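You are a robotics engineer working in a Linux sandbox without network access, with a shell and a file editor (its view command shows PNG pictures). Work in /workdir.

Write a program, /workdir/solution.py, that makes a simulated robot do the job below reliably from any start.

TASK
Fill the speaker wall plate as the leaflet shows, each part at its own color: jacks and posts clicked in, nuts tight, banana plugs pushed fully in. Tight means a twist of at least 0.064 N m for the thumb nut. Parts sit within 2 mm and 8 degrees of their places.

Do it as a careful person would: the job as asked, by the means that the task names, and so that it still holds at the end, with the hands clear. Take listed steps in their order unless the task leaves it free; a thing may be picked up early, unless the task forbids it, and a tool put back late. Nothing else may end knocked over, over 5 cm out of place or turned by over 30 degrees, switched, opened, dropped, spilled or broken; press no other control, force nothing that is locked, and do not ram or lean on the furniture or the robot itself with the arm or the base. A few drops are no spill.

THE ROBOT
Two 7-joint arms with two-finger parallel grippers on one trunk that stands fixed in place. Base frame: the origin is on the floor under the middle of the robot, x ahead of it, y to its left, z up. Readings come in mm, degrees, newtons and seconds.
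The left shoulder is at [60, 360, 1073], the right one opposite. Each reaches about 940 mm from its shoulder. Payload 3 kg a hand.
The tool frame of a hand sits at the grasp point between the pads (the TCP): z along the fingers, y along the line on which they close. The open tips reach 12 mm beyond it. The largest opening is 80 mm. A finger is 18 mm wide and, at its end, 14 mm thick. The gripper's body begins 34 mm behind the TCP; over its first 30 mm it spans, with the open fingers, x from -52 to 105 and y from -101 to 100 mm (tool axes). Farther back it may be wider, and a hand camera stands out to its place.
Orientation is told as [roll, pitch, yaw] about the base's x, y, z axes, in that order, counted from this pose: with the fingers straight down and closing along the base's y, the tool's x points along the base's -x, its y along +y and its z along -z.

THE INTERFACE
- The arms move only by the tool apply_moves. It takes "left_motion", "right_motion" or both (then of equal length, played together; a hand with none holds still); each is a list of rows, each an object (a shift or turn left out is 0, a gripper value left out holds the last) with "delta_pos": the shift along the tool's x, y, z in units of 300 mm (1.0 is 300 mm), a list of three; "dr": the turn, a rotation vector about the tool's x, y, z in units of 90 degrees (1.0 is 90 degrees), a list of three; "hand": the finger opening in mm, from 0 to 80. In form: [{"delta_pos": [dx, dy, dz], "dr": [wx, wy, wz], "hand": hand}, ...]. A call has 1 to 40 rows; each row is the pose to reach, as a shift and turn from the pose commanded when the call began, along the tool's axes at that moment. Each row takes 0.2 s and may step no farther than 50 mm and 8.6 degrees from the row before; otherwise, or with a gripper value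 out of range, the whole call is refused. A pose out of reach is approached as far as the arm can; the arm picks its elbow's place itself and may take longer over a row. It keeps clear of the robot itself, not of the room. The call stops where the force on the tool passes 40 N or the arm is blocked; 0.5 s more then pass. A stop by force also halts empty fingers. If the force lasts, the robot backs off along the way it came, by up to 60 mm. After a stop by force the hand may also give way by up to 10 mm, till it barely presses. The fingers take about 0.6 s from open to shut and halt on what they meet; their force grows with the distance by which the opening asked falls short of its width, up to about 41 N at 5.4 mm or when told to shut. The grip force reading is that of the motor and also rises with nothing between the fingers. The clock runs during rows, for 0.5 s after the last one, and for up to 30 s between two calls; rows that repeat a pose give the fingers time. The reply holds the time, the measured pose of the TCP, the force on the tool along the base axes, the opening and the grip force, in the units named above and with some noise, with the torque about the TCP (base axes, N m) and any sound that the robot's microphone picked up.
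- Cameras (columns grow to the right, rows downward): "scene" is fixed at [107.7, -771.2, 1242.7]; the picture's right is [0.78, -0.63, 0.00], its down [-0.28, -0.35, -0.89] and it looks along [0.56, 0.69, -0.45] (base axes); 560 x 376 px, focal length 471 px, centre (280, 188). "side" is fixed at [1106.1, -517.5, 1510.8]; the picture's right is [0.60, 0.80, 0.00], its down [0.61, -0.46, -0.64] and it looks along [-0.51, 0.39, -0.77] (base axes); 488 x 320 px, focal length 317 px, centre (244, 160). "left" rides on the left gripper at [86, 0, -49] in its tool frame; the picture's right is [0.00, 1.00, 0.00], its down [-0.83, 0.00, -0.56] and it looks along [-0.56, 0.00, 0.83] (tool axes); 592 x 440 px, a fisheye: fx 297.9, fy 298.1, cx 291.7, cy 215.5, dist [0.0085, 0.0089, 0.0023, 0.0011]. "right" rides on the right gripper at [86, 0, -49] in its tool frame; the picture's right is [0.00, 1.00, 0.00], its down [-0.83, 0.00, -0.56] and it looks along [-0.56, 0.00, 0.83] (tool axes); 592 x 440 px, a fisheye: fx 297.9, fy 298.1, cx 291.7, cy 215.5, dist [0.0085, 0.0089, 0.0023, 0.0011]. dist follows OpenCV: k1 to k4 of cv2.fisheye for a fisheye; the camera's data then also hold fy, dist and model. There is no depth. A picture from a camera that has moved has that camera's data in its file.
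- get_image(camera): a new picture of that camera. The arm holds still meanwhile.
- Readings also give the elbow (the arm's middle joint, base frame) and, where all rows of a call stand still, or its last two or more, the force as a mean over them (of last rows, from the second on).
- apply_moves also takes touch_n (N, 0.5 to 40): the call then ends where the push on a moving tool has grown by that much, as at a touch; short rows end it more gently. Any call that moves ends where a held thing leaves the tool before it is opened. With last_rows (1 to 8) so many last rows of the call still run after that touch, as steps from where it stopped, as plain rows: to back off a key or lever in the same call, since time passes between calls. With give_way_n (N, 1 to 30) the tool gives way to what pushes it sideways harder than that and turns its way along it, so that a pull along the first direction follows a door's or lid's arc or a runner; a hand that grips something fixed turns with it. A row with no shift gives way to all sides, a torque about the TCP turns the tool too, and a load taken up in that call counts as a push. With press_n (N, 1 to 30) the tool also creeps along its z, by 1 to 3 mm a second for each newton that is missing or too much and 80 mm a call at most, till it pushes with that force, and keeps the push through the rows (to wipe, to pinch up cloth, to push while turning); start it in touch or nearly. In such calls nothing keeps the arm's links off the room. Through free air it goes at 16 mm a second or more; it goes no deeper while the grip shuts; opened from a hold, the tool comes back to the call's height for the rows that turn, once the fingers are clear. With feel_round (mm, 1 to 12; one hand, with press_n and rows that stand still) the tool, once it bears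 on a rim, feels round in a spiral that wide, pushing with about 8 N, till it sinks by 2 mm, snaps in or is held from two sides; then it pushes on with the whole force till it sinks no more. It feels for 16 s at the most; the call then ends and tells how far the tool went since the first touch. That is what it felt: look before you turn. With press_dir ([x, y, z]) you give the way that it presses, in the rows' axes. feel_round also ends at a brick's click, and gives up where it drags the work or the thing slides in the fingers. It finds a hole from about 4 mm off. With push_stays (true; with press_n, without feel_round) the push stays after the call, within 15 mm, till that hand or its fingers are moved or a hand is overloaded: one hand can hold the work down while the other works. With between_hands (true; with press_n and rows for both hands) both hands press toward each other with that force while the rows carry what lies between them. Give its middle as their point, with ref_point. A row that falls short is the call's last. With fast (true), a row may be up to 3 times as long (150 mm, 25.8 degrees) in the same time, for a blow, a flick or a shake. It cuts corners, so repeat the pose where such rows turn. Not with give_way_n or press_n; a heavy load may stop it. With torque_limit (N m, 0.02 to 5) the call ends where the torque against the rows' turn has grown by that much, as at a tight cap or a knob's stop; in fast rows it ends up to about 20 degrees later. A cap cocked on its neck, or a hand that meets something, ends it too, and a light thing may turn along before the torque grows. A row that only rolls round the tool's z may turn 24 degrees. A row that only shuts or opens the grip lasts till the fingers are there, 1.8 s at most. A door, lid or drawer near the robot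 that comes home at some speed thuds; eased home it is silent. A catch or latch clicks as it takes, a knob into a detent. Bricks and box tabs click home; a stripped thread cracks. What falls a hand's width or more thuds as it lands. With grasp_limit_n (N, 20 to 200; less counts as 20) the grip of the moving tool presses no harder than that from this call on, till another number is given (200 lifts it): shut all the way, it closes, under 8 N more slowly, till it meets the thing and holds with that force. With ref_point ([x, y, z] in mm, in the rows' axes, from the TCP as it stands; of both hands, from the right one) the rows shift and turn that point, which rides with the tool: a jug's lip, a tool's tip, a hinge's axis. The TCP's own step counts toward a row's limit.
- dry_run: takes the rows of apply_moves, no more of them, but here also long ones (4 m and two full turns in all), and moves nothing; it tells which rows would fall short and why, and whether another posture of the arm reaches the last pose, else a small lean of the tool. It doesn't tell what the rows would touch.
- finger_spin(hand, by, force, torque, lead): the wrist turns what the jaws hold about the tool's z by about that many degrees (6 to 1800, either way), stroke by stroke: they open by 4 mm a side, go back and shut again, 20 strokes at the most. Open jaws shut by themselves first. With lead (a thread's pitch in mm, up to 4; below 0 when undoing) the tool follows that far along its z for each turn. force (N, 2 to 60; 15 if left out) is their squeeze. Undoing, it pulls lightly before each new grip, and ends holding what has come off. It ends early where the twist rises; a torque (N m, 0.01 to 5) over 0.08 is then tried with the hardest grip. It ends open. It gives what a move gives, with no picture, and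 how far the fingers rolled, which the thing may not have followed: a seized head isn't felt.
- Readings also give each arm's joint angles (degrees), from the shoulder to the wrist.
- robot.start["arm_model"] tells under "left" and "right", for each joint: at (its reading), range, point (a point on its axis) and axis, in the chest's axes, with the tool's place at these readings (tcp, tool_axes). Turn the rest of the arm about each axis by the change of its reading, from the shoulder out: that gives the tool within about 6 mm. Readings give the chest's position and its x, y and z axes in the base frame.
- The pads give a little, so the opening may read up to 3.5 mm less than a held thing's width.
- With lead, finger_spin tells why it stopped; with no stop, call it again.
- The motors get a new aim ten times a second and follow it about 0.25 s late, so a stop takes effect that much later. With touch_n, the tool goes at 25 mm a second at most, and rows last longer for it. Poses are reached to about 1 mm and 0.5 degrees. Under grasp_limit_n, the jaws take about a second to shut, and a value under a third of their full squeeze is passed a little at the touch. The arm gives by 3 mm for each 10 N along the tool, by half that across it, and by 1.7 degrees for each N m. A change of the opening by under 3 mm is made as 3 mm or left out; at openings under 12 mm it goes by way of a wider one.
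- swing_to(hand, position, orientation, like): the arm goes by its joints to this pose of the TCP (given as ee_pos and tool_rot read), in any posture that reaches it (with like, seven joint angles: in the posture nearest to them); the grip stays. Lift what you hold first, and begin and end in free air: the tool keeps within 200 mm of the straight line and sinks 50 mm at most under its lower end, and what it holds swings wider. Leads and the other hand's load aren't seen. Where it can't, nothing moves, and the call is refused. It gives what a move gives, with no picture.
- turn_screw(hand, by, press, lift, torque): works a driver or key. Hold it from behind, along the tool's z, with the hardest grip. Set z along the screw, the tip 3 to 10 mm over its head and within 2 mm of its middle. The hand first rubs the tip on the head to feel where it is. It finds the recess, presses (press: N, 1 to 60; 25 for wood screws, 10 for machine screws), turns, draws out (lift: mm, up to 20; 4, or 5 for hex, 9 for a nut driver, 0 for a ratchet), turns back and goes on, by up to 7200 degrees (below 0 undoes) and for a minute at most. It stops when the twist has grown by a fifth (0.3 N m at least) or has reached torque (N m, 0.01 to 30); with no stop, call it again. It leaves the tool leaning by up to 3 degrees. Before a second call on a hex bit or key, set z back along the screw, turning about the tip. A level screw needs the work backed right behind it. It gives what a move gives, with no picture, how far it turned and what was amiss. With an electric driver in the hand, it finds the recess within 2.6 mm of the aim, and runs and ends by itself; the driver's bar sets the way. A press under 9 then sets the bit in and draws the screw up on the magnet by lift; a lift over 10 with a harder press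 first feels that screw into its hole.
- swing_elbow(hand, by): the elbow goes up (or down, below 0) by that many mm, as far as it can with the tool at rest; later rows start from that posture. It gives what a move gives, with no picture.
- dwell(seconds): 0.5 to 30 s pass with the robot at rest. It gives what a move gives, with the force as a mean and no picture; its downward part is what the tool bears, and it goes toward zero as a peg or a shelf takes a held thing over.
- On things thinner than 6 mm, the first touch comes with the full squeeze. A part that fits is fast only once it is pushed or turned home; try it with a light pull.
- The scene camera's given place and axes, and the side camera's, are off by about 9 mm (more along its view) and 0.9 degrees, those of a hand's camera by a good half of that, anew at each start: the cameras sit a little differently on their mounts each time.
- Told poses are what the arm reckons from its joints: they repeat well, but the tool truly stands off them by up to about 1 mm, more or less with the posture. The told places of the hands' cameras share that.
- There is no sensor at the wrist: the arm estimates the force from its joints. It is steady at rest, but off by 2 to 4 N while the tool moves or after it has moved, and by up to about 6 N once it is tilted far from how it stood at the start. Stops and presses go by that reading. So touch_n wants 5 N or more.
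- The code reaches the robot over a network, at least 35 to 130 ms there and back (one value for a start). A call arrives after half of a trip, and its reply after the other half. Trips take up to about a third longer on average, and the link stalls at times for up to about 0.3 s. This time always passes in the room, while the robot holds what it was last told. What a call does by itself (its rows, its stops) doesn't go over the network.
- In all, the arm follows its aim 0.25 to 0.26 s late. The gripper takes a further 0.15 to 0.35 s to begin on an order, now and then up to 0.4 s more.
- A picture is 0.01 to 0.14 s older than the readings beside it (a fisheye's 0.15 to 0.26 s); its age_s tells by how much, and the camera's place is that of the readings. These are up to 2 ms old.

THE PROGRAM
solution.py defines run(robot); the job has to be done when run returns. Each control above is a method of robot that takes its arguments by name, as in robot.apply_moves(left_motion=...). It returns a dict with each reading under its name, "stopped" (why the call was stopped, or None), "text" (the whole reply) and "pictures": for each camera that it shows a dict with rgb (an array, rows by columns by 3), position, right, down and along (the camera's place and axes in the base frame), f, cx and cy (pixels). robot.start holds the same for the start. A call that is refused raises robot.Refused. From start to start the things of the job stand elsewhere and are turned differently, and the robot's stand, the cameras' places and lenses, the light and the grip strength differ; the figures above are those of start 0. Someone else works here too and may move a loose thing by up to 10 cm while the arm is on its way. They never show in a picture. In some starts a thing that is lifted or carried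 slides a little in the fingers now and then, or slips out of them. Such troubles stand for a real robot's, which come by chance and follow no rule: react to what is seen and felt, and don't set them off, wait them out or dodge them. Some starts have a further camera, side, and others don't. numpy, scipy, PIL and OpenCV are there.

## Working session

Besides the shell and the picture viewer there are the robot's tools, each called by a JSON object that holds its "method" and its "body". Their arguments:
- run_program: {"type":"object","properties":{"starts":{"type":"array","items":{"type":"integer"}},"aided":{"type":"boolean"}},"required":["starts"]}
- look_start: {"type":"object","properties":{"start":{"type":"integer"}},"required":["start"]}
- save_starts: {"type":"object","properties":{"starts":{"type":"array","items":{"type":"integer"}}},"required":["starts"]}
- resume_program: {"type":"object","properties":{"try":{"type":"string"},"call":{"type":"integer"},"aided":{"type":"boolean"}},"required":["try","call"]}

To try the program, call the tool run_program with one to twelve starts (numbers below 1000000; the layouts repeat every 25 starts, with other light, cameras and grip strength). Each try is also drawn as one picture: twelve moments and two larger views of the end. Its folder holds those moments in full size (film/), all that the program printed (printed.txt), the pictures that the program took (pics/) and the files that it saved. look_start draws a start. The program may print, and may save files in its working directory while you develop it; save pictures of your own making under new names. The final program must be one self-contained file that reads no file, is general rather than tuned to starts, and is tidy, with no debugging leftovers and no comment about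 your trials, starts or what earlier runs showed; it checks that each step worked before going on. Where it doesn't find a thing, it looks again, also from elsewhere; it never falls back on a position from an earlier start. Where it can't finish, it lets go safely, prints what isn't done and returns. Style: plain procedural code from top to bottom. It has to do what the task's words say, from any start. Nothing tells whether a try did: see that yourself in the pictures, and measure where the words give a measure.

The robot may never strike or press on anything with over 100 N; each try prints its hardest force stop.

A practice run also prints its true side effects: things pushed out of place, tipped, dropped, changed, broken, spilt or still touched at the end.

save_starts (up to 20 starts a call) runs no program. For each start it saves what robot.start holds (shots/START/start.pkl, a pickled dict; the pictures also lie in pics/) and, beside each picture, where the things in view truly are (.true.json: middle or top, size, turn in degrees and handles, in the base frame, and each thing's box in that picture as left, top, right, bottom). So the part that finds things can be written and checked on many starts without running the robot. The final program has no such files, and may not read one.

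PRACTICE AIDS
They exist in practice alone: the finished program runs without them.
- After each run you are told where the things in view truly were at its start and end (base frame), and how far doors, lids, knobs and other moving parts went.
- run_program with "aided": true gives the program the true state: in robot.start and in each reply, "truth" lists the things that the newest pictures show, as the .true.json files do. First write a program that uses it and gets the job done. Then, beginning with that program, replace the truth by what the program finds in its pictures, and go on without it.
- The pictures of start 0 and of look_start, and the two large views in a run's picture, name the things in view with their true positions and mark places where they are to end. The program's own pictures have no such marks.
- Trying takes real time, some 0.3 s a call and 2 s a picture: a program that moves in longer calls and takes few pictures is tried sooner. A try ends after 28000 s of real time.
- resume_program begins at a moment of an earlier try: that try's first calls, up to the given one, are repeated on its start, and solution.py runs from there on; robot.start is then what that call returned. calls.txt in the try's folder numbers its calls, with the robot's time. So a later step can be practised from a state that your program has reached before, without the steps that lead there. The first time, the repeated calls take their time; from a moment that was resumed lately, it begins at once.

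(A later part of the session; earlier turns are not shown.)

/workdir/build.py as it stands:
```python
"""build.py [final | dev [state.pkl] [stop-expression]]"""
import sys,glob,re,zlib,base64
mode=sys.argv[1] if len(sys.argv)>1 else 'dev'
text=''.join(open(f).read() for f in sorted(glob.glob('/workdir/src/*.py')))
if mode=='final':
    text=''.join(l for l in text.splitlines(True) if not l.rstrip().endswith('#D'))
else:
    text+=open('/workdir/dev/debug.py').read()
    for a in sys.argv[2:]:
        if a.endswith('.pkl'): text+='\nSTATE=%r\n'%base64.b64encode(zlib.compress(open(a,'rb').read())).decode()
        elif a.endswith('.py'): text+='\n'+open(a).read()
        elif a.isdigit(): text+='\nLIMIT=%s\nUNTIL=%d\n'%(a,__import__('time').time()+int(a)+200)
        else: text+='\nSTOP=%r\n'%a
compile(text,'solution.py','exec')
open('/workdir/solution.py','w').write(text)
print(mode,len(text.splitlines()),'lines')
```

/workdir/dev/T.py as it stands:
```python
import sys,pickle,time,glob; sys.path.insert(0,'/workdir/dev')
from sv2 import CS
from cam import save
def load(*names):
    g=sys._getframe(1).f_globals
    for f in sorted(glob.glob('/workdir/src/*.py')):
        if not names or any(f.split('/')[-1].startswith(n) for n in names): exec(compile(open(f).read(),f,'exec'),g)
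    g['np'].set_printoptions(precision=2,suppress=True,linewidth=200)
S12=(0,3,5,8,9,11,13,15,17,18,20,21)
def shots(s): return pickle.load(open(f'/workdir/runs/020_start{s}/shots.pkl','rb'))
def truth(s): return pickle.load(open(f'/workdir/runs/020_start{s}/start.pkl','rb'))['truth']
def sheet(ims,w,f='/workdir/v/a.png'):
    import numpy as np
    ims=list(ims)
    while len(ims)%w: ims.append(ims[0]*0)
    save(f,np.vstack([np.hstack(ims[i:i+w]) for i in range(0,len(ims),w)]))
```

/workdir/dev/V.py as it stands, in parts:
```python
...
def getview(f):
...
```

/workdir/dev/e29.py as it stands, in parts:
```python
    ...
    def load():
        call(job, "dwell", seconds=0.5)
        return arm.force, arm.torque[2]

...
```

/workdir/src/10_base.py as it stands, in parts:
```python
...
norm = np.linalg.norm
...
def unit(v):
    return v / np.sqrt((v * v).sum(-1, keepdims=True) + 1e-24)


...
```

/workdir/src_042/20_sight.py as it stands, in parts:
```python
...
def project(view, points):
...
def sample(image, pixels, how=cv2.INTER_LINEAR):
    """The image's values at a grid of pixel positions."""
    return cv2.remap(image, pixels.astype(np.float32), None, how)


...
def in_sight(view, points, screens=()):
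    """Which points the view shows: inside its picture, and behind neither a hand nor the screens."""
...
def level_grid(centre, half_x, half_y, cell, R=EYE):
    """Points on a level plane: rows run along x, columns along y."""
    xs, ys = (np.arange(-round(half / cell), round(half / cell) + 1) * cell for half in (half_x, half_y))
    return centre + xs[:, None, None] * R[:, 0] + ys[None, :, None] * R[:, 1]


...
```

View /workdir/v/a.png

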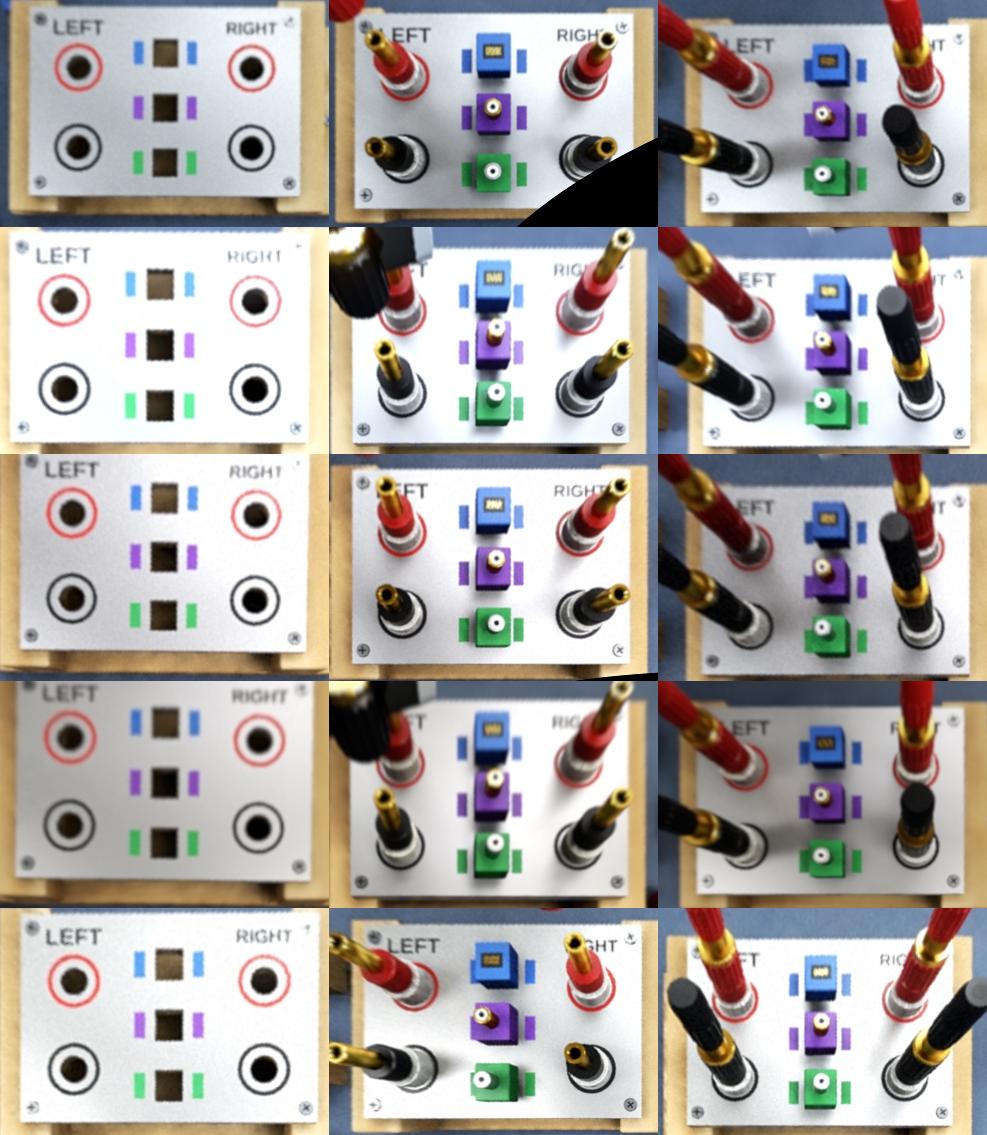

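```bash
cd /workdir/dev && cat > z7.py <<'E'
from V import *
import os
ims=[]
for run in sys.argv[1:]:
    D=f'/workdir/runs/{run}'
    vs=sorted(int(f[1:5]) for f in os.listdir(D) if f[0]=='v' and f.endswith('pkl'))
    ss=sorted(int(f[1:5]) for f in os.listdir(D) if f[0]=='s' and f.endswith('pkl') and f[1].isdigit())
    job=pickle.load(open(f'{D}/s{ss[-1]:04d}.pkl','rb')); kit=job.kit
    c=kit.p+kit.R@[33,0,52.4]
    L=open(D+'/log.txt').read().split('\n')
    ks=[int(l.split()[0]) for l in L if 'held bushing' in l or 'held post' in l or 'held nut' in l]
    V=[getview(f'{D}/v{k:04d}.pkl') for k in ks if os.path.exists(f'{D}/v{k:04d}.pkl')]
    V=[v for v in V if in_sight(v,c+9*np.array([X,-X,Y,-Y]),[p for p in v.fitted if p.kind!='jack']).all()]
    V.sort(key=lambda v:norm(v.eye-c)/unit(v.eye-c)[2]**3)
    g=level_grid(c,13,13,0.1,kit.R)[::-1,::-1]
    ims.append(np.uint8(np.mean([sample(v.rgb,project(v,g),cv2.INTER_CUBIC) for v in V[:2]],0)))
sheet(ims,4)
E
python3 z7.py 042_start158 042_start151 042_start172 042_start166 042_start168 042_start170 042_start162 042_start163
```

```text
(no output)
```

View /workdir/v/a.png

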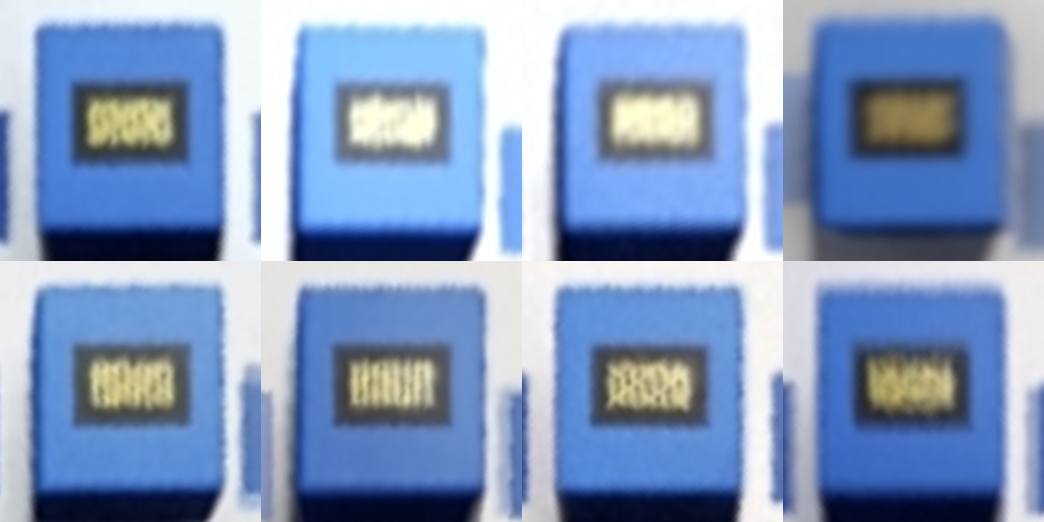

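```bash
cd /workdir && cat src/30_plate.py; python3 build.py final; awk 'length>120 {print FNR": "length": "$0}' solution.py; cat > dev/unused.py <<'E'
import ast,re,collections
s=open('/workdir/solution.py').read(); t=ast.parse(s)
names=collections.Counter(n.id for n in ast.walk(t) if isinstance(n,ast.Name) and isinstance(n.ctx,ast.Load))
top=[]
for n in t.body:
    if isinstance(n,(ast.FunctionDef,ast.ClassDef)): top.append(n.name)
    elif isinstance(n,ast.Assign): top+=[x.id for tg in n.targets for x in ast.walk(tg) if isinstance(x,ast.Name)]
    elif isinstance(n,(ast.Import,ast.ImportFrom)): top+=[a.asname or a.name for a in n.names]
print('unused top',[x for x in top if not names[x]],'dups',[x for x,c in collections.Counter(top).items() if c>1])
import builtins
for f in [n for n in t.body if isinstance(n,ast.FunctionDef)]:
    st={n.id for n in ast.walk(f) if isinstance(n,ast.Name) and isinstance(n.ctx,ast.Store)}|{a.arg for n in ast.walk(f) if isinstance(n,ast.arguments) for a in n.args+n.kwonlyargs+[x for x in (n.vararg,n.kwarg) if x]}
    inner={n.name for n in ast.walk(f) if isinstance(n,(ast.FunctionDef,ast.ExceptHandler))}
    ld={n.id for n in ast.walk(f) if isinstance(n,ast.Name) and isinstance(n.ctx,ast.Load)}
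    if st-ld-{'_'}: print(f.name,'unused',st-ld-{'_'})
    und=ld-st-inner-set(top)-set(dir(builtins))
    if und: print(f.name,'UNDEFINED',und)
    sh=(st-{'_'})&set(top)
    if sh: print(f.name,'shadows',sh)
attrs=collections.Counter(n.attr for n in ast.walk(t) if isinstance(n,ast.Attribute) and isinstance(n.ctx,ast.Load))
kw={k.arg for n in ast.walk(t) if isinstance(n,ast.Call) and getattr(n.func,'id','')=='Record' for k in n.keywords if k.arg}|{n.attr for n in ast.walk(t) if isinstance(n,ast.Attribute) and isinstance(n.ctx,ast.Store)}
print('unread fields',[k for k in kw if not attrs[k]])
E
python3 dev/unused.py
```

```text
# ------------------------------------------------------------------ finding the plate

def plate_pattern(yaw, cell):
    """The plate and its cradle as seen from straight above, in rough colours."""
    kit = body(PLATE + CRADLE + MARKS + OPENINGS, np.zeros(3), turn(yaw * Z))
    fine = level_grid(PLATE_TOP * Z, 60, 90, cell / 3)
    colours = trace(1e5 * Z, fine.reshape(-1, 3) - 1e5 * Z, kit)[1].reshape(fine.shape[:2])
    shades = np.full(TABLE + 1, 0.3, np.float32)
    shades[[WHITE, WOOD, HOLE]] = 1.0, 0.55, 0.1
    return cv2.blur(shades[colours], (3, 3))[::3, ::3]


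def match_plate(view, centre, half, heights, patterns, cell):
    """The best place for the plate in one view: its score, the kit's origin and its yaw."""
    pale = cv2.GaussianBlur(view.rgb.min(2).astype(np.float32), (0, 0), 0.7)
    best = (0.0, None, None)
    for height in heights:
        grid = level_grid(level(centre) + (height + PLATE_TOP) * Z, half + 60, half + 90, cell)
        above = sample(pale, project(view, grid))
        above += 8 * (np.indices(above.shape).sum(0) % 2)  # keeps blank areas from matching
        for yaw, pattern in patterns.items():
            scores = cv2.matchTemplate(above, pattern, cv2.TM_CCOEFF_NORMED)
            row, column = np.unravel_index(scores.argmax(), scores.shape)
            if scores[row, column] > best[0]:
                middle = grid[row + pattern.shape[0] // 2, column + pattern.shape[1] // 2]
                best = (scores[row, column], middle - PLATE_TOP * Z, yaw)
    return best


def fit_marks(view, kit, reaches=(4, 3, 2, 1.5), spread=(9, 9, 9, 3, 3, 3), screens=()):
    """The kit's pose as the printed marks on the plate give it in one view."""
    marks = body(MARKS + [box(PLATE_TOP - 0.1, PLATE_TOP, 500, 500, WHITE)], kit.p, kit.R)
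    return settle(marks, [view], spread, reaches, screens)


def calibrate(sightings, table_height=None):
    """The kit's pose and each hand camera's correction that best explain all sightings of the marks.

    A sighting is a hand, its view and the marks' pose in that view.
    """
    hands = sorted({hand for hand, _, _ in sightings})
    edges = [find_edges(view, marks, 1.5) for _, view, marks in sightings]
    first = sightings[0][2]
    mount = np.array([4, 4, 7, 0.4, 0.4, 0.4])
    wobble = np.array([0.4, 0.4, 0.4, 0.06, 0.06, 0.06])

    def unpack(x):
        corrections = dict(zip(hands, x[4:4 + 6 * len(hands)].reshape(-1, 6) * mount))
        p = first.p + x[:3] if table_height is None else level(first.p + x[:3]) + table_height * Z
        return (p, turn((heading(first.R[:, 0]) + x[3]) * Z), corrections,
                x[4 + 6 * len(hands):].reshape(-1, 6) * wobble)

    def errors(x):
        p, R, corrections, wobbles = unpack(x)
        return np.concatenate([x[4:]] + [
            1.5 * edge_errors(corrected(view, corrections[hand] + off), p, R, found)
            for (hand, view, _), found, off in zip(sightings, edges, wobbles)])

    x = least_squares(errors, np.zeros(4 + 6 * len(hands) + 6 * len(sightings)), loss="soft_l1", f_scale=2).x
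    p, R, corrections, _ = unpack(x)
    return body(KIT_BULK, p, R), corrections
final 2012 lines
131: 122:     return [rod(-6.25, -6.2, 3.7, HOLE), rod(-6.2, 0, 6.2, colour), rod(0, 7.8, 10.65, colour), rod(7.8, 7.85, 3.9, HOLE)]
135: 123:     return [rod(-0.05, 0, 3.6, HOLE), rod(0, 15.8, 8.75, colour), rod(15.8, 16.5, 8.6, SHINE), rod(16.5, 16.55, 3.6, HOLE)]
352: 122:         return ramp(np.abs(wrap(hue - middle)), width + 9, width) * ramp(rich, least - 0.12, least) * ramp(bright, 16, 32)
714: 123:         shifted.share = min([support[at] / whole] + [0.25 + found[c][at] / area[c] for c in area if area[c] > 0.2 * whole])
1433: 123:     for holds, dearest, least_room in ((square_holds, DETOUR, 0), (rough_holds, 2 * DETOUR, 0), (odd_holds, math.inf, -7)):
1460: 121:     """Places on the bare table in front of the kit that both arms reach; those with room and far from the edge first."""
1732: 123:         return 3 * arm.parked + sum(min(100, strain(arm, q, oriented(heading(q - arm.shoulder)))) for q in [p, *bound_for])
unused top ['run'] dups []
tints_at shadows {'tint'}
evidence shadows {'scenery'}
largest unused {'count'}
likely_places shadows {'scenery'}
weigh shadows {'scenery'}
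closest_views shadows {'scenery'}
refine shadows {'scenery'}
decide shadows {'scenery'}
detect shadows {'scenery', 'wanted'}
tool_turns shadows {'swing'}
unread fields []
```

```bash
cd /workdir && dev/lg 042_start158 584 630 200 | sed -e "s/'stops so far[^']*'//; s/np.float64//g" | cut -c1-170; dev/lg 042_start168 392 400 200 | sed -e "s/'stops so far[^']*'//; s/np.float64//g" | cut -c1-150;  dev/lg 042_start155 431 439 200 | sed -e "s/'stops so far[^']*'//; s/np.float64//g" | cut -c1-150
```

```text
584 t983/1556 option left black post foot hand over [355. -50. 756.] lean 8 twist 45 open 29/17 cost 12.1 room 231
585 t985/1557 mv l 4 [355.4 -49.6 786.4] e [-0. -0.1 0.4] 0.2 F [-1.1, 2.5, 0.7] o 29.1 
586 t987/1559 mv l 8 [355.5 -49.5 755.8] e [ 0.1 0. -0.2] 0.2 F [-0.4, 2.0, 0.7] o 29.1 {T8} 
587 t989/1561 mv l 1 [355.3 -49.3 755.7] e [-0.1 0.2 -0.3] 0.2 F [-0.5, 2.3, 0.9] o 16.9 {G20} 
588 t990/1563 mv l 1 [355.3 -49.3 755.7] e [-0.1 0.2 -0.3] 0.2 F [-0.6, 2.2, 0.8] o 16.9 {G200} 
589 t992/1565 mv l 4 [355.7 -49.8 801.1] e [ 0.3 -0.3 0.1] 0.2 F [0.1, 0.6, -1.7] o 16.9 
589 t992/1565 STEP goals 9 held [('post', 'hand over'), None]
590 t997/1572 mv l 21 [399.7 0.5 855.3] e [-0.3 0.5 -0.6] 0.3 F [-2.2, 0.2, -1.4] o 16.9 
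591 t1000/1577 mv r 12 [ 540.3 -129.8 939.6] e [ 0.3 0.2 -0.8] 0.1 F [1.7, -1.2, 0.5] o 22.1 
592 t1003/1582 mv r 12 [399.7 -57. 910.6] e [ 0. -0.2 -0.3] 0.2 F [1.6, 0.5, 1.7] o 22.1 
593 t1003/1584 fits [((0.34), array([-0.1, 0.2, 0.5])), ((0.35), array([-0. , 0.2, 0.7])), ((0.06), array([ 0.1, -0.3, 4.7]))]
593 t1003/1584 held post match 0.35 shift [-0.01 0.24 0.69] turn [ 0. -0.34 -0.02] tilt 40 | true off [ 0. 1.1 -0.5] tilt 41 yaw 127.0
594 t1004/1586 mv r 2 [400.6 -34. 884.5] e [0.5 0. 0.2] 0.2 F [1.1, 0.7, 0.1] o 22.1 
595 t1007/1589 mv r 7 [400.1 -23.1 871.2] e [ 0.1 -2. 2.1] 0.2 F [0.8, 0.5, 2.2] o 22.1 {T8} ["stop7 's line, as far along "]
596 t1008/1591 mv r 2 [399.7 -34. 883.8] e [-0.6 0. -0.6] 0.2 F [1.3, 0.4, -0.8] o 22.1 
597 t1009/1593 mv r 2 [400.5 -55.8 911.4] e [0.3 0.9 0.4] 0.3 F [-0.2, 0.3, 0.2] o 22.1 
597 t1009/1593 SETBACK the right hand met something 3 mm before its aim
597 t1009/1593 STEP goals 9 held [('post', 'hand over'), None]
598 t1012/1598 mv r 15 [ 381.3 -490.6 999.8] e [ 1.3 -0.6 -0.6] 0.4 F [0.4, 1.9, -1.6] o 22.1 
599 t1017/1605 swung right [-30. -31. 8. 160. 5. 51. -26.] [ 380. -490. 1001.]
600 t1022/1613 mv l 20 [449.3 62.2 968.5] e [-0.7 2.2 -1.9] 0.5 F [-0.5, 1.3, -0.2] o 16.9 
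601 t1025/1618 swung left [ 11. -2. 27. 136. 1. 45. 36.] [450. 60. 970.]
602 t1030/1627 mv l 20 [400.7 0.3 855.6] e [ 0.7 0.3 -0.2] 0.7 F [-2.0, 1.3, -2.3] o 16.9 
603 t1033/1632 mv r 12 [ 539.6 -129.7 940.3] e [-0.4 0.3 -0.1] 0.3 F [0.3, -1.4, -1.4] o 22.1 
604 t1036/1637 mv r 12 [400.2 -57.5 909.6] e [-0.8 -0.3 -1.2] 0.2 F [0.3, 0.0, -0.2] o 22.1 
605 t1036/1639 fits [((0.37), array([-0. , -0.3, -0.5])), ((0.31), array([ 0.1, -0.2, 0.1])), ((0.12), array([-0.2, 0.1, 6.8]))]
605 t1036/1639 held post match 0.37 shift [-0.01 -0.27 -0.52] turn [ 0. 0.07 -0. ] tilt 41 | true off [ 0.6 -0. -0.9] tilt 41 yaw 128.0
606 t1037/1640 mv r 2 [400.5 -34. 884.7] e [-0.1 0.2 0.2] 0.2 F [1.1, 0.2, 1.3] o 22.1 
607 t1040/1645 mv r 7 [400.4 -21.8 871.4] e [-0.1 -0.7 2.1] 0.3 F [3.1, 0.0, 1.1] o 22.1 {T8} ["stop7 's line, as far along "]
608 t1041/1647 mv r 2 [400.7 -34.8 884.1] e [ 0.1 -0.7 -0.5] 0.2 F [-0.1, 1.4, 0.4] o 22.1 
609 t1042/1649 mv r 2 [400.6 -57.8 910.5] e [-0.2 -0.8 -0.5] 0.2 F [1.1, 1.0, -0.9] o 22.1 
609 t1042/1649 SETBACK the right hand met something 2 mm before its aim
609 t1042/1649 STEP goals 9 held [('post', 'hand over'), None]
610 t1046/1655 mv r 15 [ 380.5 -489.8 1000.5] e [0.5 0.2 0.1] 0.2 F [1.1, 2.7, 0.4] o 22.1 
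611 t1047/1658 swung right [-29. -31. 8. 160. 5. 51. -26.] [ 380. -490. 1000.]
612 t1048/1659 mv l 2 [400.7 1.3 854.3] e [ 0.7 1.3 -1.6] 0.9 F [-0.5, -0.4, -1.5] o 16.9 
613 t1051/1664 mv r 12 [ 538.7 -128.7 943.4] e [-1.3 1.3 3. ] 0.3 F [2.1, -0.2, -1.1] o 22.1 
614 t1054/1669 mv r 12 [399.7 -55.5 911.1] e [-1. 0.5 1.1] 0.3 F [1.6, 0.2, 0.6] o 22.1 
615 t1054/1671 fits [((0.37), array([-0.2, 0.5, -0.1])), ((0.37), array([-0.1, 0.6, 0.2])), ((0.07), array([-0. , -0.6, 6.5]))]
615 t1054/1671 held post match 0.37 shift [-0.06 0.55 0.22] turn [ 0. -0.58 -0.02] tilt 40 | true off [-0.4 0.5 0.1] tilt 41 yaw 127.0
616 t1056/1673 mv r 2 [400.6 -32.3 884.3] e [0. 0.8 0.3] 0.3 F [2.1, 0.8, 0.9] o 22.1 
617 t1058/1676 mv r 7 [401.6 -20.5 871.3] e [ 1.1 -0.2 2.6] 0.7 F [-0.1, -2.8, 3.9] o 22.1 {T8} 
618 t1060/1679 mv r 1 [401.2 -20.8 870.8] e [ 0.7 -0.5 2.1] 0.6 F [1.4, -3.2, 4.8] o 8.6 {G20} 
619 t1060/1681 mv r 1 [401.2 -20.8 870.8] e [ 0.7 -0.5 2.1] 0.6 F [1.5, -3.1, 4.8] o 8.6 {G200} 
620 t1061/1683 mv l 1 [400.5 1.6 853.3] e [ 0.1 1. -1.8] 1.1 F [-1.4, 3.1, -8.9] o 24.7 {G200} 
621 t1063/1685 mv l 4 [399.8 37.8 895.7] e [-0.3 1. -0.8] 0.6 F [-1.9, 2.3, -0.9] o 24.7 
622 t1068/1693 mv l 22 [379.9 490.4 999.3] e [-0.1 0.4 -1.1] 0.3 F [-0.2, 3.2, 0.3] o 24.7 
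622 t1068/1693 handed [-19. 18. 62. 144. 86. 14. -45.]
622 t1068/1693 STEP goals 9 held [None, ('post', 'fit')]
624 t1070/1697 mv r 9 [ 463. -142.1 861.4] e [-0.1 -0.1 0.5] 0.4 F [2.3, 2.0, -0.5] o 8.6 
625 t1070/1699 fits [((0.57), array([ 0.2, -0.6, 0.9])), ((0.58), array([-0.5, -0.6, 1.9])), ((0.55), array([-1.1, -0.6, 2.8]))]
625 t1070/1699 held post match 0.57 shift [ 0.24 -0.61 0.95] turn [ 0.18 -1.46 0. ] tilt 1 | true off [-0. -0.3 -1.4] tilt 1 yaw 121.0
625 t1070/1699 marks 0.84 [ 0. -0.03 0.14] [0.01 0.01 0.02]
626 t1072/1701 mv r 2 [ 463.7 -141.4 846.4] e [-0.3 0.1 0.5] 0.4 F [2.2, -0.1, 0.0] o 8.6 
627 t1076/1706 mv r 22 [ 463.6 -141.4 822.5] e [-0.3 0.1 8.6] 0.2 F [0.3, -0.6, 1.1] o 8.6 {T6} ["stop18 's line, as far along as the tool got"]
627 t1076/1706 lowered 2.6 [-0.26 0.06 0. ]
628 t1079/1711 mv r 11 [ 462.7 -142. 814.7] e [2. 1. 7.2] 0.4 F [3.7, 0.7, 1.4] o 8.6 {T26} ['heard: snap', , 'stop11 the force on the tool passed its limit at 40
629 t1080/1712 mv r 1 [ 462.7 -142.1 814.6] e [ 0. -0.1 -0.1] 0.3 F [1.4, -0.2, -0.3] o 16.4 {G200} []
630 t1082/1713 mv r 3 [ 462.6 -141.9 842. ] e [-0.1 0.1 -0.7] 0.3 F [1.1, 0.6, -1.4] o 16.4 []
630 t1082/1713 STEP goals 9 held [None, None]
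630 t1082/1713 STEP goals 8 held [None, None]
392 t639/1021 option left black post anyhow move [436. 156. 755.] lean 0 twist -139 open 29/17 cost 35.9 room 189
393 t641/1022 mv l 2 [436. 156. 785.1] e [-0.1 -0.1 0. ] 0.2 F [-1.7, 0.0, 1.8] o 29.4 
394 t644/1024 mv l 8 [436.2 156.1 755.1] e [0.1 0. 0. ] 0.1 F [0.0, -0.2, 1.8] o 29.4 {T8} 
395 t645/1025 mv l 1 [436.2 156.2 755.1] e [0.1 0.1 0. ] 0.1 F [-0.1, -0.1, 1.8] o 17.0 {G20} 
396 t646/1027 mv l 4 [435.9 156.1 800. ] e [-0.2 0. -0.1] 0.1 F [0.4, 0.5, 2.6] o 17.0 
396 t646/1027 STEP goals 10 held [('post', 'move'), None]
398 t650/1034 mv l 24 [394.2 9.8 810.2] e [ 29.1 101.7 30. ] 56.5 F [0.8, 1.4, 1.0] o 0.0 ['stop13 the held thing left the tool; ']
399 t651/1035 SETBACK the post is no longer between the fingers
399 t651/1035 STEP goals 10 held [None, None]
400 t654/1038 mv l 11 [328.7 -79.5 900. ] e [-0.5 0.2 0.2] 0.2 F [-2.0, -0.6, 2.0] o 0.0 
431 t720/1156 option left black post anyhow move [489. 95. 755.] lean 0 twist 48 open 30/18 cost 42.1 room 179
432 t723/1158 mv l 5 [489.8 95.3 784.4] e [ 0.5 -0.1 -0.4] 0.1 F [0.4, -1.4, 1.3] o 30.8 
433 t725/1160 mv l 8 [489.1 95. 755. ] e [-0.2 -0.4 0.2] 0.1 F [-0.1, -0.2, 1.1] o 30.8 {T8} 
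434 t727/1162 mv l 1 [488.8 95.4 755.1] e [-0.5 0. 0.3] 0.2 F [-0.3, -0.5, 1.2] o 17.9 {G20} 
435 t728/1165 mv l 4 [489.1 95.5 799.7] e [-0.2 0.1 -0.1] 0.1 F [1.9, -0.8, -0.5] o 17.1 
435 t728/1165 STEP goals 9 held [('post', 'move'), None]
437 t732/1172 mv l 22 [ 444.4 -167.2 810.9] e [ 21.6 124.6 31.5] 18.2 F [1.3, 1.1, -0.3] o 0.0 ['stop13 the held thing left the tool; ']
438 t734/1175 SETBACK the post is no longer between the fingers
438 t734/1175 STEP goals 9 held [None, None]
439 t737/1178 mv l 13 [403.8 32.6 895. ] e [ 0.5 1.1 -0.2] 0.2 F [0.5, 0.5, 0.7] o 0.0 
```

```bash
cd /workdir && cat > dev/z8.py <<'E'
import glob,re,collections
cnt=collections.Counter(); sl=collections.Counter()
for f in sorted(glob.glob('runs/03[79]_*/log.txt')+glob.glob('runs/04[02]_*/log.txt')):
    L=open(f).read().split('\n'); opt=None; k=0; n=0
    for i,l in enumerate(L):
        if ' option ' in l: opt=l.split(); opti=i
        if ' STEP ' in l and opt and ("'fit'" in l or "'move'" in l or "'hand over'" in l) and opt is not None and opti>k:
            cnt[opt[5],opt[6]]+=1; k=i; n+=1
        if 'no longer between' in l or 'has shifted' in l:
            sl[opt[5],opt[6]]+=1
            mv=[x for x in L[opti:i] if ' mv ' in x]
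            last=next((x for x in mv if 'left the tool' in x),mv[-1])
            print(f[5:17],'pick',n,opt[5],opt[6],' '.join(opt[-10:-4]),'| moves',len(mv),'|',re.sub(r' +',' ',last)[:95].split(' mv ')[1], re.findall(r'in row \d+',last),'shift' if 'shifted' in l else '')
for k in cnt: print(k,cnt[k],sl[k])
E
python3 dev/z8.py
```

```text
037_start0/l pick 2 jack anyhow lean 40 twist 148 open 53/26 | moves 4 | l 4 [857.4 12.9 803.8] e [-0.2 -0.1 0.4] 0.2 F [1.5, 0.8, -0.8] o 0.0 ['stopped ['in row 4'] 
037_start0/l pick 7 bushing top lean 0 twist -10 open 33/21 | moves 10 | r 11 [ 759.6 -138.2 807.4] e [ 0. -0.4 10.6] 0.1 F [1.1, 0.5, 0.4] o 6.8 {'touc ['in row 4'] 
037_start13/ pick 3 jack foot lean 0 twist -6 open 31/15 | moves 6 | l 18 [362.5 18.8 920.3] e [-37.5 18.8 61.5] 26.9 F [0.1, -0.1, 0.0] o 0.0 ['hea ['in row 9'] 
037_start4/l pick 7 bushing top lean 0 twist -43 open 33/21 | moves 6 | r 4 [627.2 166.6 804.1] e [ 0.2 0.2 -0.8] 0.1 F [1.4, 0.3, -0.1] o 8.0 ['stoppe ['in row 4'] 
037_start5/l pick 14 post anyhow lean 16 twist 29 open 56/44 | moves 4 | l 4 [482.7 95.4 790.7] e [ 0.2 -0.3 -11.4] 0.2 F [1.6, -0.7, -1.8] o 0.0 ['sto ['in row 3'] 
039_start107 pick 11 post anyhow lean 8 twist -39 open 56/44 | moves 4 | r 4 [559.5 126.3 797.6] e [ 0.2 -0. -3.5] 0.3 F [2.1, -1.2, 0.6] o 0.0 ['stops  ['in row 3'] 
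039_start110 pick 4 jack anyhow lean 40 twist 163 open 47/35 | moves 5 | r 29 [618.4 24.5 820.3] e [ 50.1 -15.4 36.4] 18.4 F [0.7, -4.0, 0.5] o 17.4 ['s ['in row 22'] 
039_start110 pick 6 jack anyhow lean 8 twist 23 open 40/27 | moves 5 | r 21 [ 781.7 -130.3 831.8] e [ 215.9 -188.2 40.1] 26.9 F [-1.9, -2.5, 0.7] o 14 ['in row 6'] 
039_start112 pick 23 plug foot lean 0 twist -110 open 24/12 | moves 6 | l 20 [372.4 -0.3 859.1] e [-27.6 -0.3 -33.4] 35.2 F [-1.1, -0.6, 0.9] o 0.0 [ ['in row 11'] 
039_start116 pick 12 post anyhow lean 16 twist 23 open 54/42 | moves 4 | l 4 [705.3 72.5 790.1] e [ -0.3 -0.5 -12. ] 0.4 F [-2.0, 0.7, -1.2] o 5.7 ['st ['in row 3'] 
039_start116 pick 14 post anyhow lean 8 twist -65 open 54/42 | moves 4 | l 4 [694.9 -56.2 796.8] e [ 0.3 -0.2 -4.4] 0.5 F [-0.5, 0.3, -2.4] o 12.5 ['st ['in row 3'] 
039_start123 pick 11 post anyhow lean 8 twist 27 open 56/44 | moves 4 | r 4 [673.5 -39.2 800.5] e [-0.1 -0.3 -0.5] 0.3 F [0.0, -0.8, -0.3] o 1.3  [] 
039_start124 pick 4 jack anyhow lean 24 twist -63 open 30/18 | moves 4 | l 4 [725.6 41.4 794.4] e [ -0.4 -0.9 -18. ] 0.3 F [1.2, 0.7, 0.6] o 7.0 ['stopp ['in row 2'] 
040_start125 pick 12 post anyhow lean 0 twist 21 open 57/45 | moves 5 | l 30 [627.5 -32. 810.8] e [42.3 43.8 0.2] 92.8 F [0.2, 0.1, -0.2] o 28.6 ['stop ['in row 19'] 
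040_start126 pick 1 jack anyhow lean 24 twist -20 open 46/34 | moves 5 | l 25 [583.2 -99.8 801.6] e [ 0.2 0. 17.3] 0.1 F [0.7, -0.1, -0.4] o 7.8 ['heard: ['in row 24'] 
040_start131 pick 4 jack anyhow lean 0 twist -17 open 31/18 | moves 5 | l 24 [526.2 -4.9 779.6] e [-0.2 -0.2 -1.3] 0.1 F [-2.2, 2.0, -1.3] o 14.7 ['sto ['in row 24'] 
040_start133 pick 9 bushing top lean 0 twist -29 open 33/21 | moves 6 | l 26 [524.8 -0.8 840.5] e [ 62.4 141.5 17.5] 6.6 F [0.1, 1.2, 0.7] o 0.0 ['stop ['in row 17'] 
040_start137 pick 10 post anyhow lean 0 twist -60 open 56/44 | moves 4 | l 4 [468. 47.7 800.5] e [ 0.4 -0.1 0.4] 0.1 F [-2.0, -0.1, -0.5] o 32.5 ['stop ['in row 4'] 
040_start137 pick 11 post anyhow lean 8 twist -55 open 56/44 | moves 5 | l 27 [457.9 44.1 820.6] e [124.4 45.1 38.9] 139.1 F [-0.5, -0.2, -0.3] o 37.4  ['in row 4'] 
040_start137 pick 14 post anyhow lean 0 twist -44 open 56/44 | moves 5 | r 30 [406.9 70.1 810.8] e [74.6 72.8 0.2] 90.4 F [0.2, -0.8, 0.9] o 36.9 ['sto ['in row 18'] 
042_start155 pick 14 post anyhow lean 0 twist 48 open 30/18 | moves 5 | l 22 [ 444.4 -167.2 810.9] e [ 21.6 124.6 31.5] 18.2 F [1.3, 1.1, -0.3] o 0.0  ['in row 13'] 
042_start158 pick 16 post foot lean 0 twist 15 open 29/17 | moves 6 | r 19 [399.1 -50. 846.6] e [ -0.9 -50. -9.2] 14.3 F [-0.7, -2.2, -1.0] o 0.0 [' ['in row 14'] 
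042_start163 pick 12 post anyhow lean 0 twist 20 open 43/31 | moves 4 | l 4 [503.9 188.5 792.6] e [-0.2 0.1 -7.9] 0.1 F [2.4, 0.4, 0.0] o 11.9 ['stopp ['in row 3'] 
042_start166 pick 8 post foot lean 0 twist 50 open 29/17 | moves 5 | r 4 [538.2 14.2 799.9] e [ 0.2 -0.7 -0.6] 0.2 F [0.3, -0.2, 0.4] o 0.0 ['stoppe ['in row 4'] 
042_start166 pick 14 post foot lean 8 twist 74 open 29/17 | moves 6 | l 27 [557.1 -40.3 838.5] e [ 1.1 -40.3 -23.5] 58.7 F [1.1, 0.0, -0.2] o 0.0 [' ['in row 14'] 
042_start166 pick 16 post foot lean 0 twist 13 open 29/17 | moves 5 | l 4 [555.2 -91.8 799.9] e [-0.2 -0.1 -0.6] 0.2 F [1.5, 0.9, 0.9] o 0.0 ['stopp ['in row 4'] 
042_start167 pick 5 bushing top lean 0 twist -2 open 33/21 | moves 6 | l 21 [610.4 44.7 818.6] e [48.8 82.5 -4.3] 8.4 F [-0.6, 1.7, 1.4] o 0.0 ['stopp ['in row 14'] 
042_start168 pick 13 post anyhow lean 0 twist -139 open 29/17 | moves 5 | l 24 [394.2 9.8 810.2] e [ 29.1 101.7 30. ] 56.5 F [0.8, 1.4, 1.0] o 0.0 ['sto ['in row 13'] 
('jack', 'top') 42 0
('jack', 'anyhow') 76 6
('jack', 'foot') 89 1
('bushing', 'top') 151 4
('post', 'top') 45 0
('post', 'anyhow') 80 12
('post', 'foot') 96 4
('nut', 'top') 125 0
('plug', 'top') 117 0
('bushing', 'foot') 1 0
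('plug', 'foot') 3 1
('plug', 'anyhow') 1 0
('nut', 'anyhow') 1 0
```

```bash
cd /workdir && python3 build.py final; python3 dev/unused.py; awk 'length>120 {print FILENAME": "FNR": "length}' solution.py; wc -l solution.py src/*
```

```text
final 2012 lines
unused top ['run'] dups []
tints_at shadows {'tint'}
evidence shadows {'scenery'}
largest unused {'count'}
likely_places shadows {'scenery'}
weigh shadows {'scenery'}
closest_views shadows {'scenery'}
refine shadows {'scenery'}
decide shadows {'scenery'}
detect shadows {'wanted', 'scenery'}
tool_turns shadows {'swing'}
unread fields []
solution.py: 131: 122
solution.py: 135: 123
solution.py: 352: 122
solution.py: 714: 123
solution.py: 1433: 123
solution.py: 1460: 121
solution.py: 1732: 123
  2012 solution.py
   217 src/10_base.py
    32 src/15_hand.py
   233 src/20_sight.py
    63 src/30_plate.py
   253 src/40_parts.py
   299 src/50_arms.py
   161 src/55_survey.py
   225 src/60_plan.py
   149 src/70_handle.py
   306 src/80_fit.py
   108 src/90_run.py
  4058 total
```

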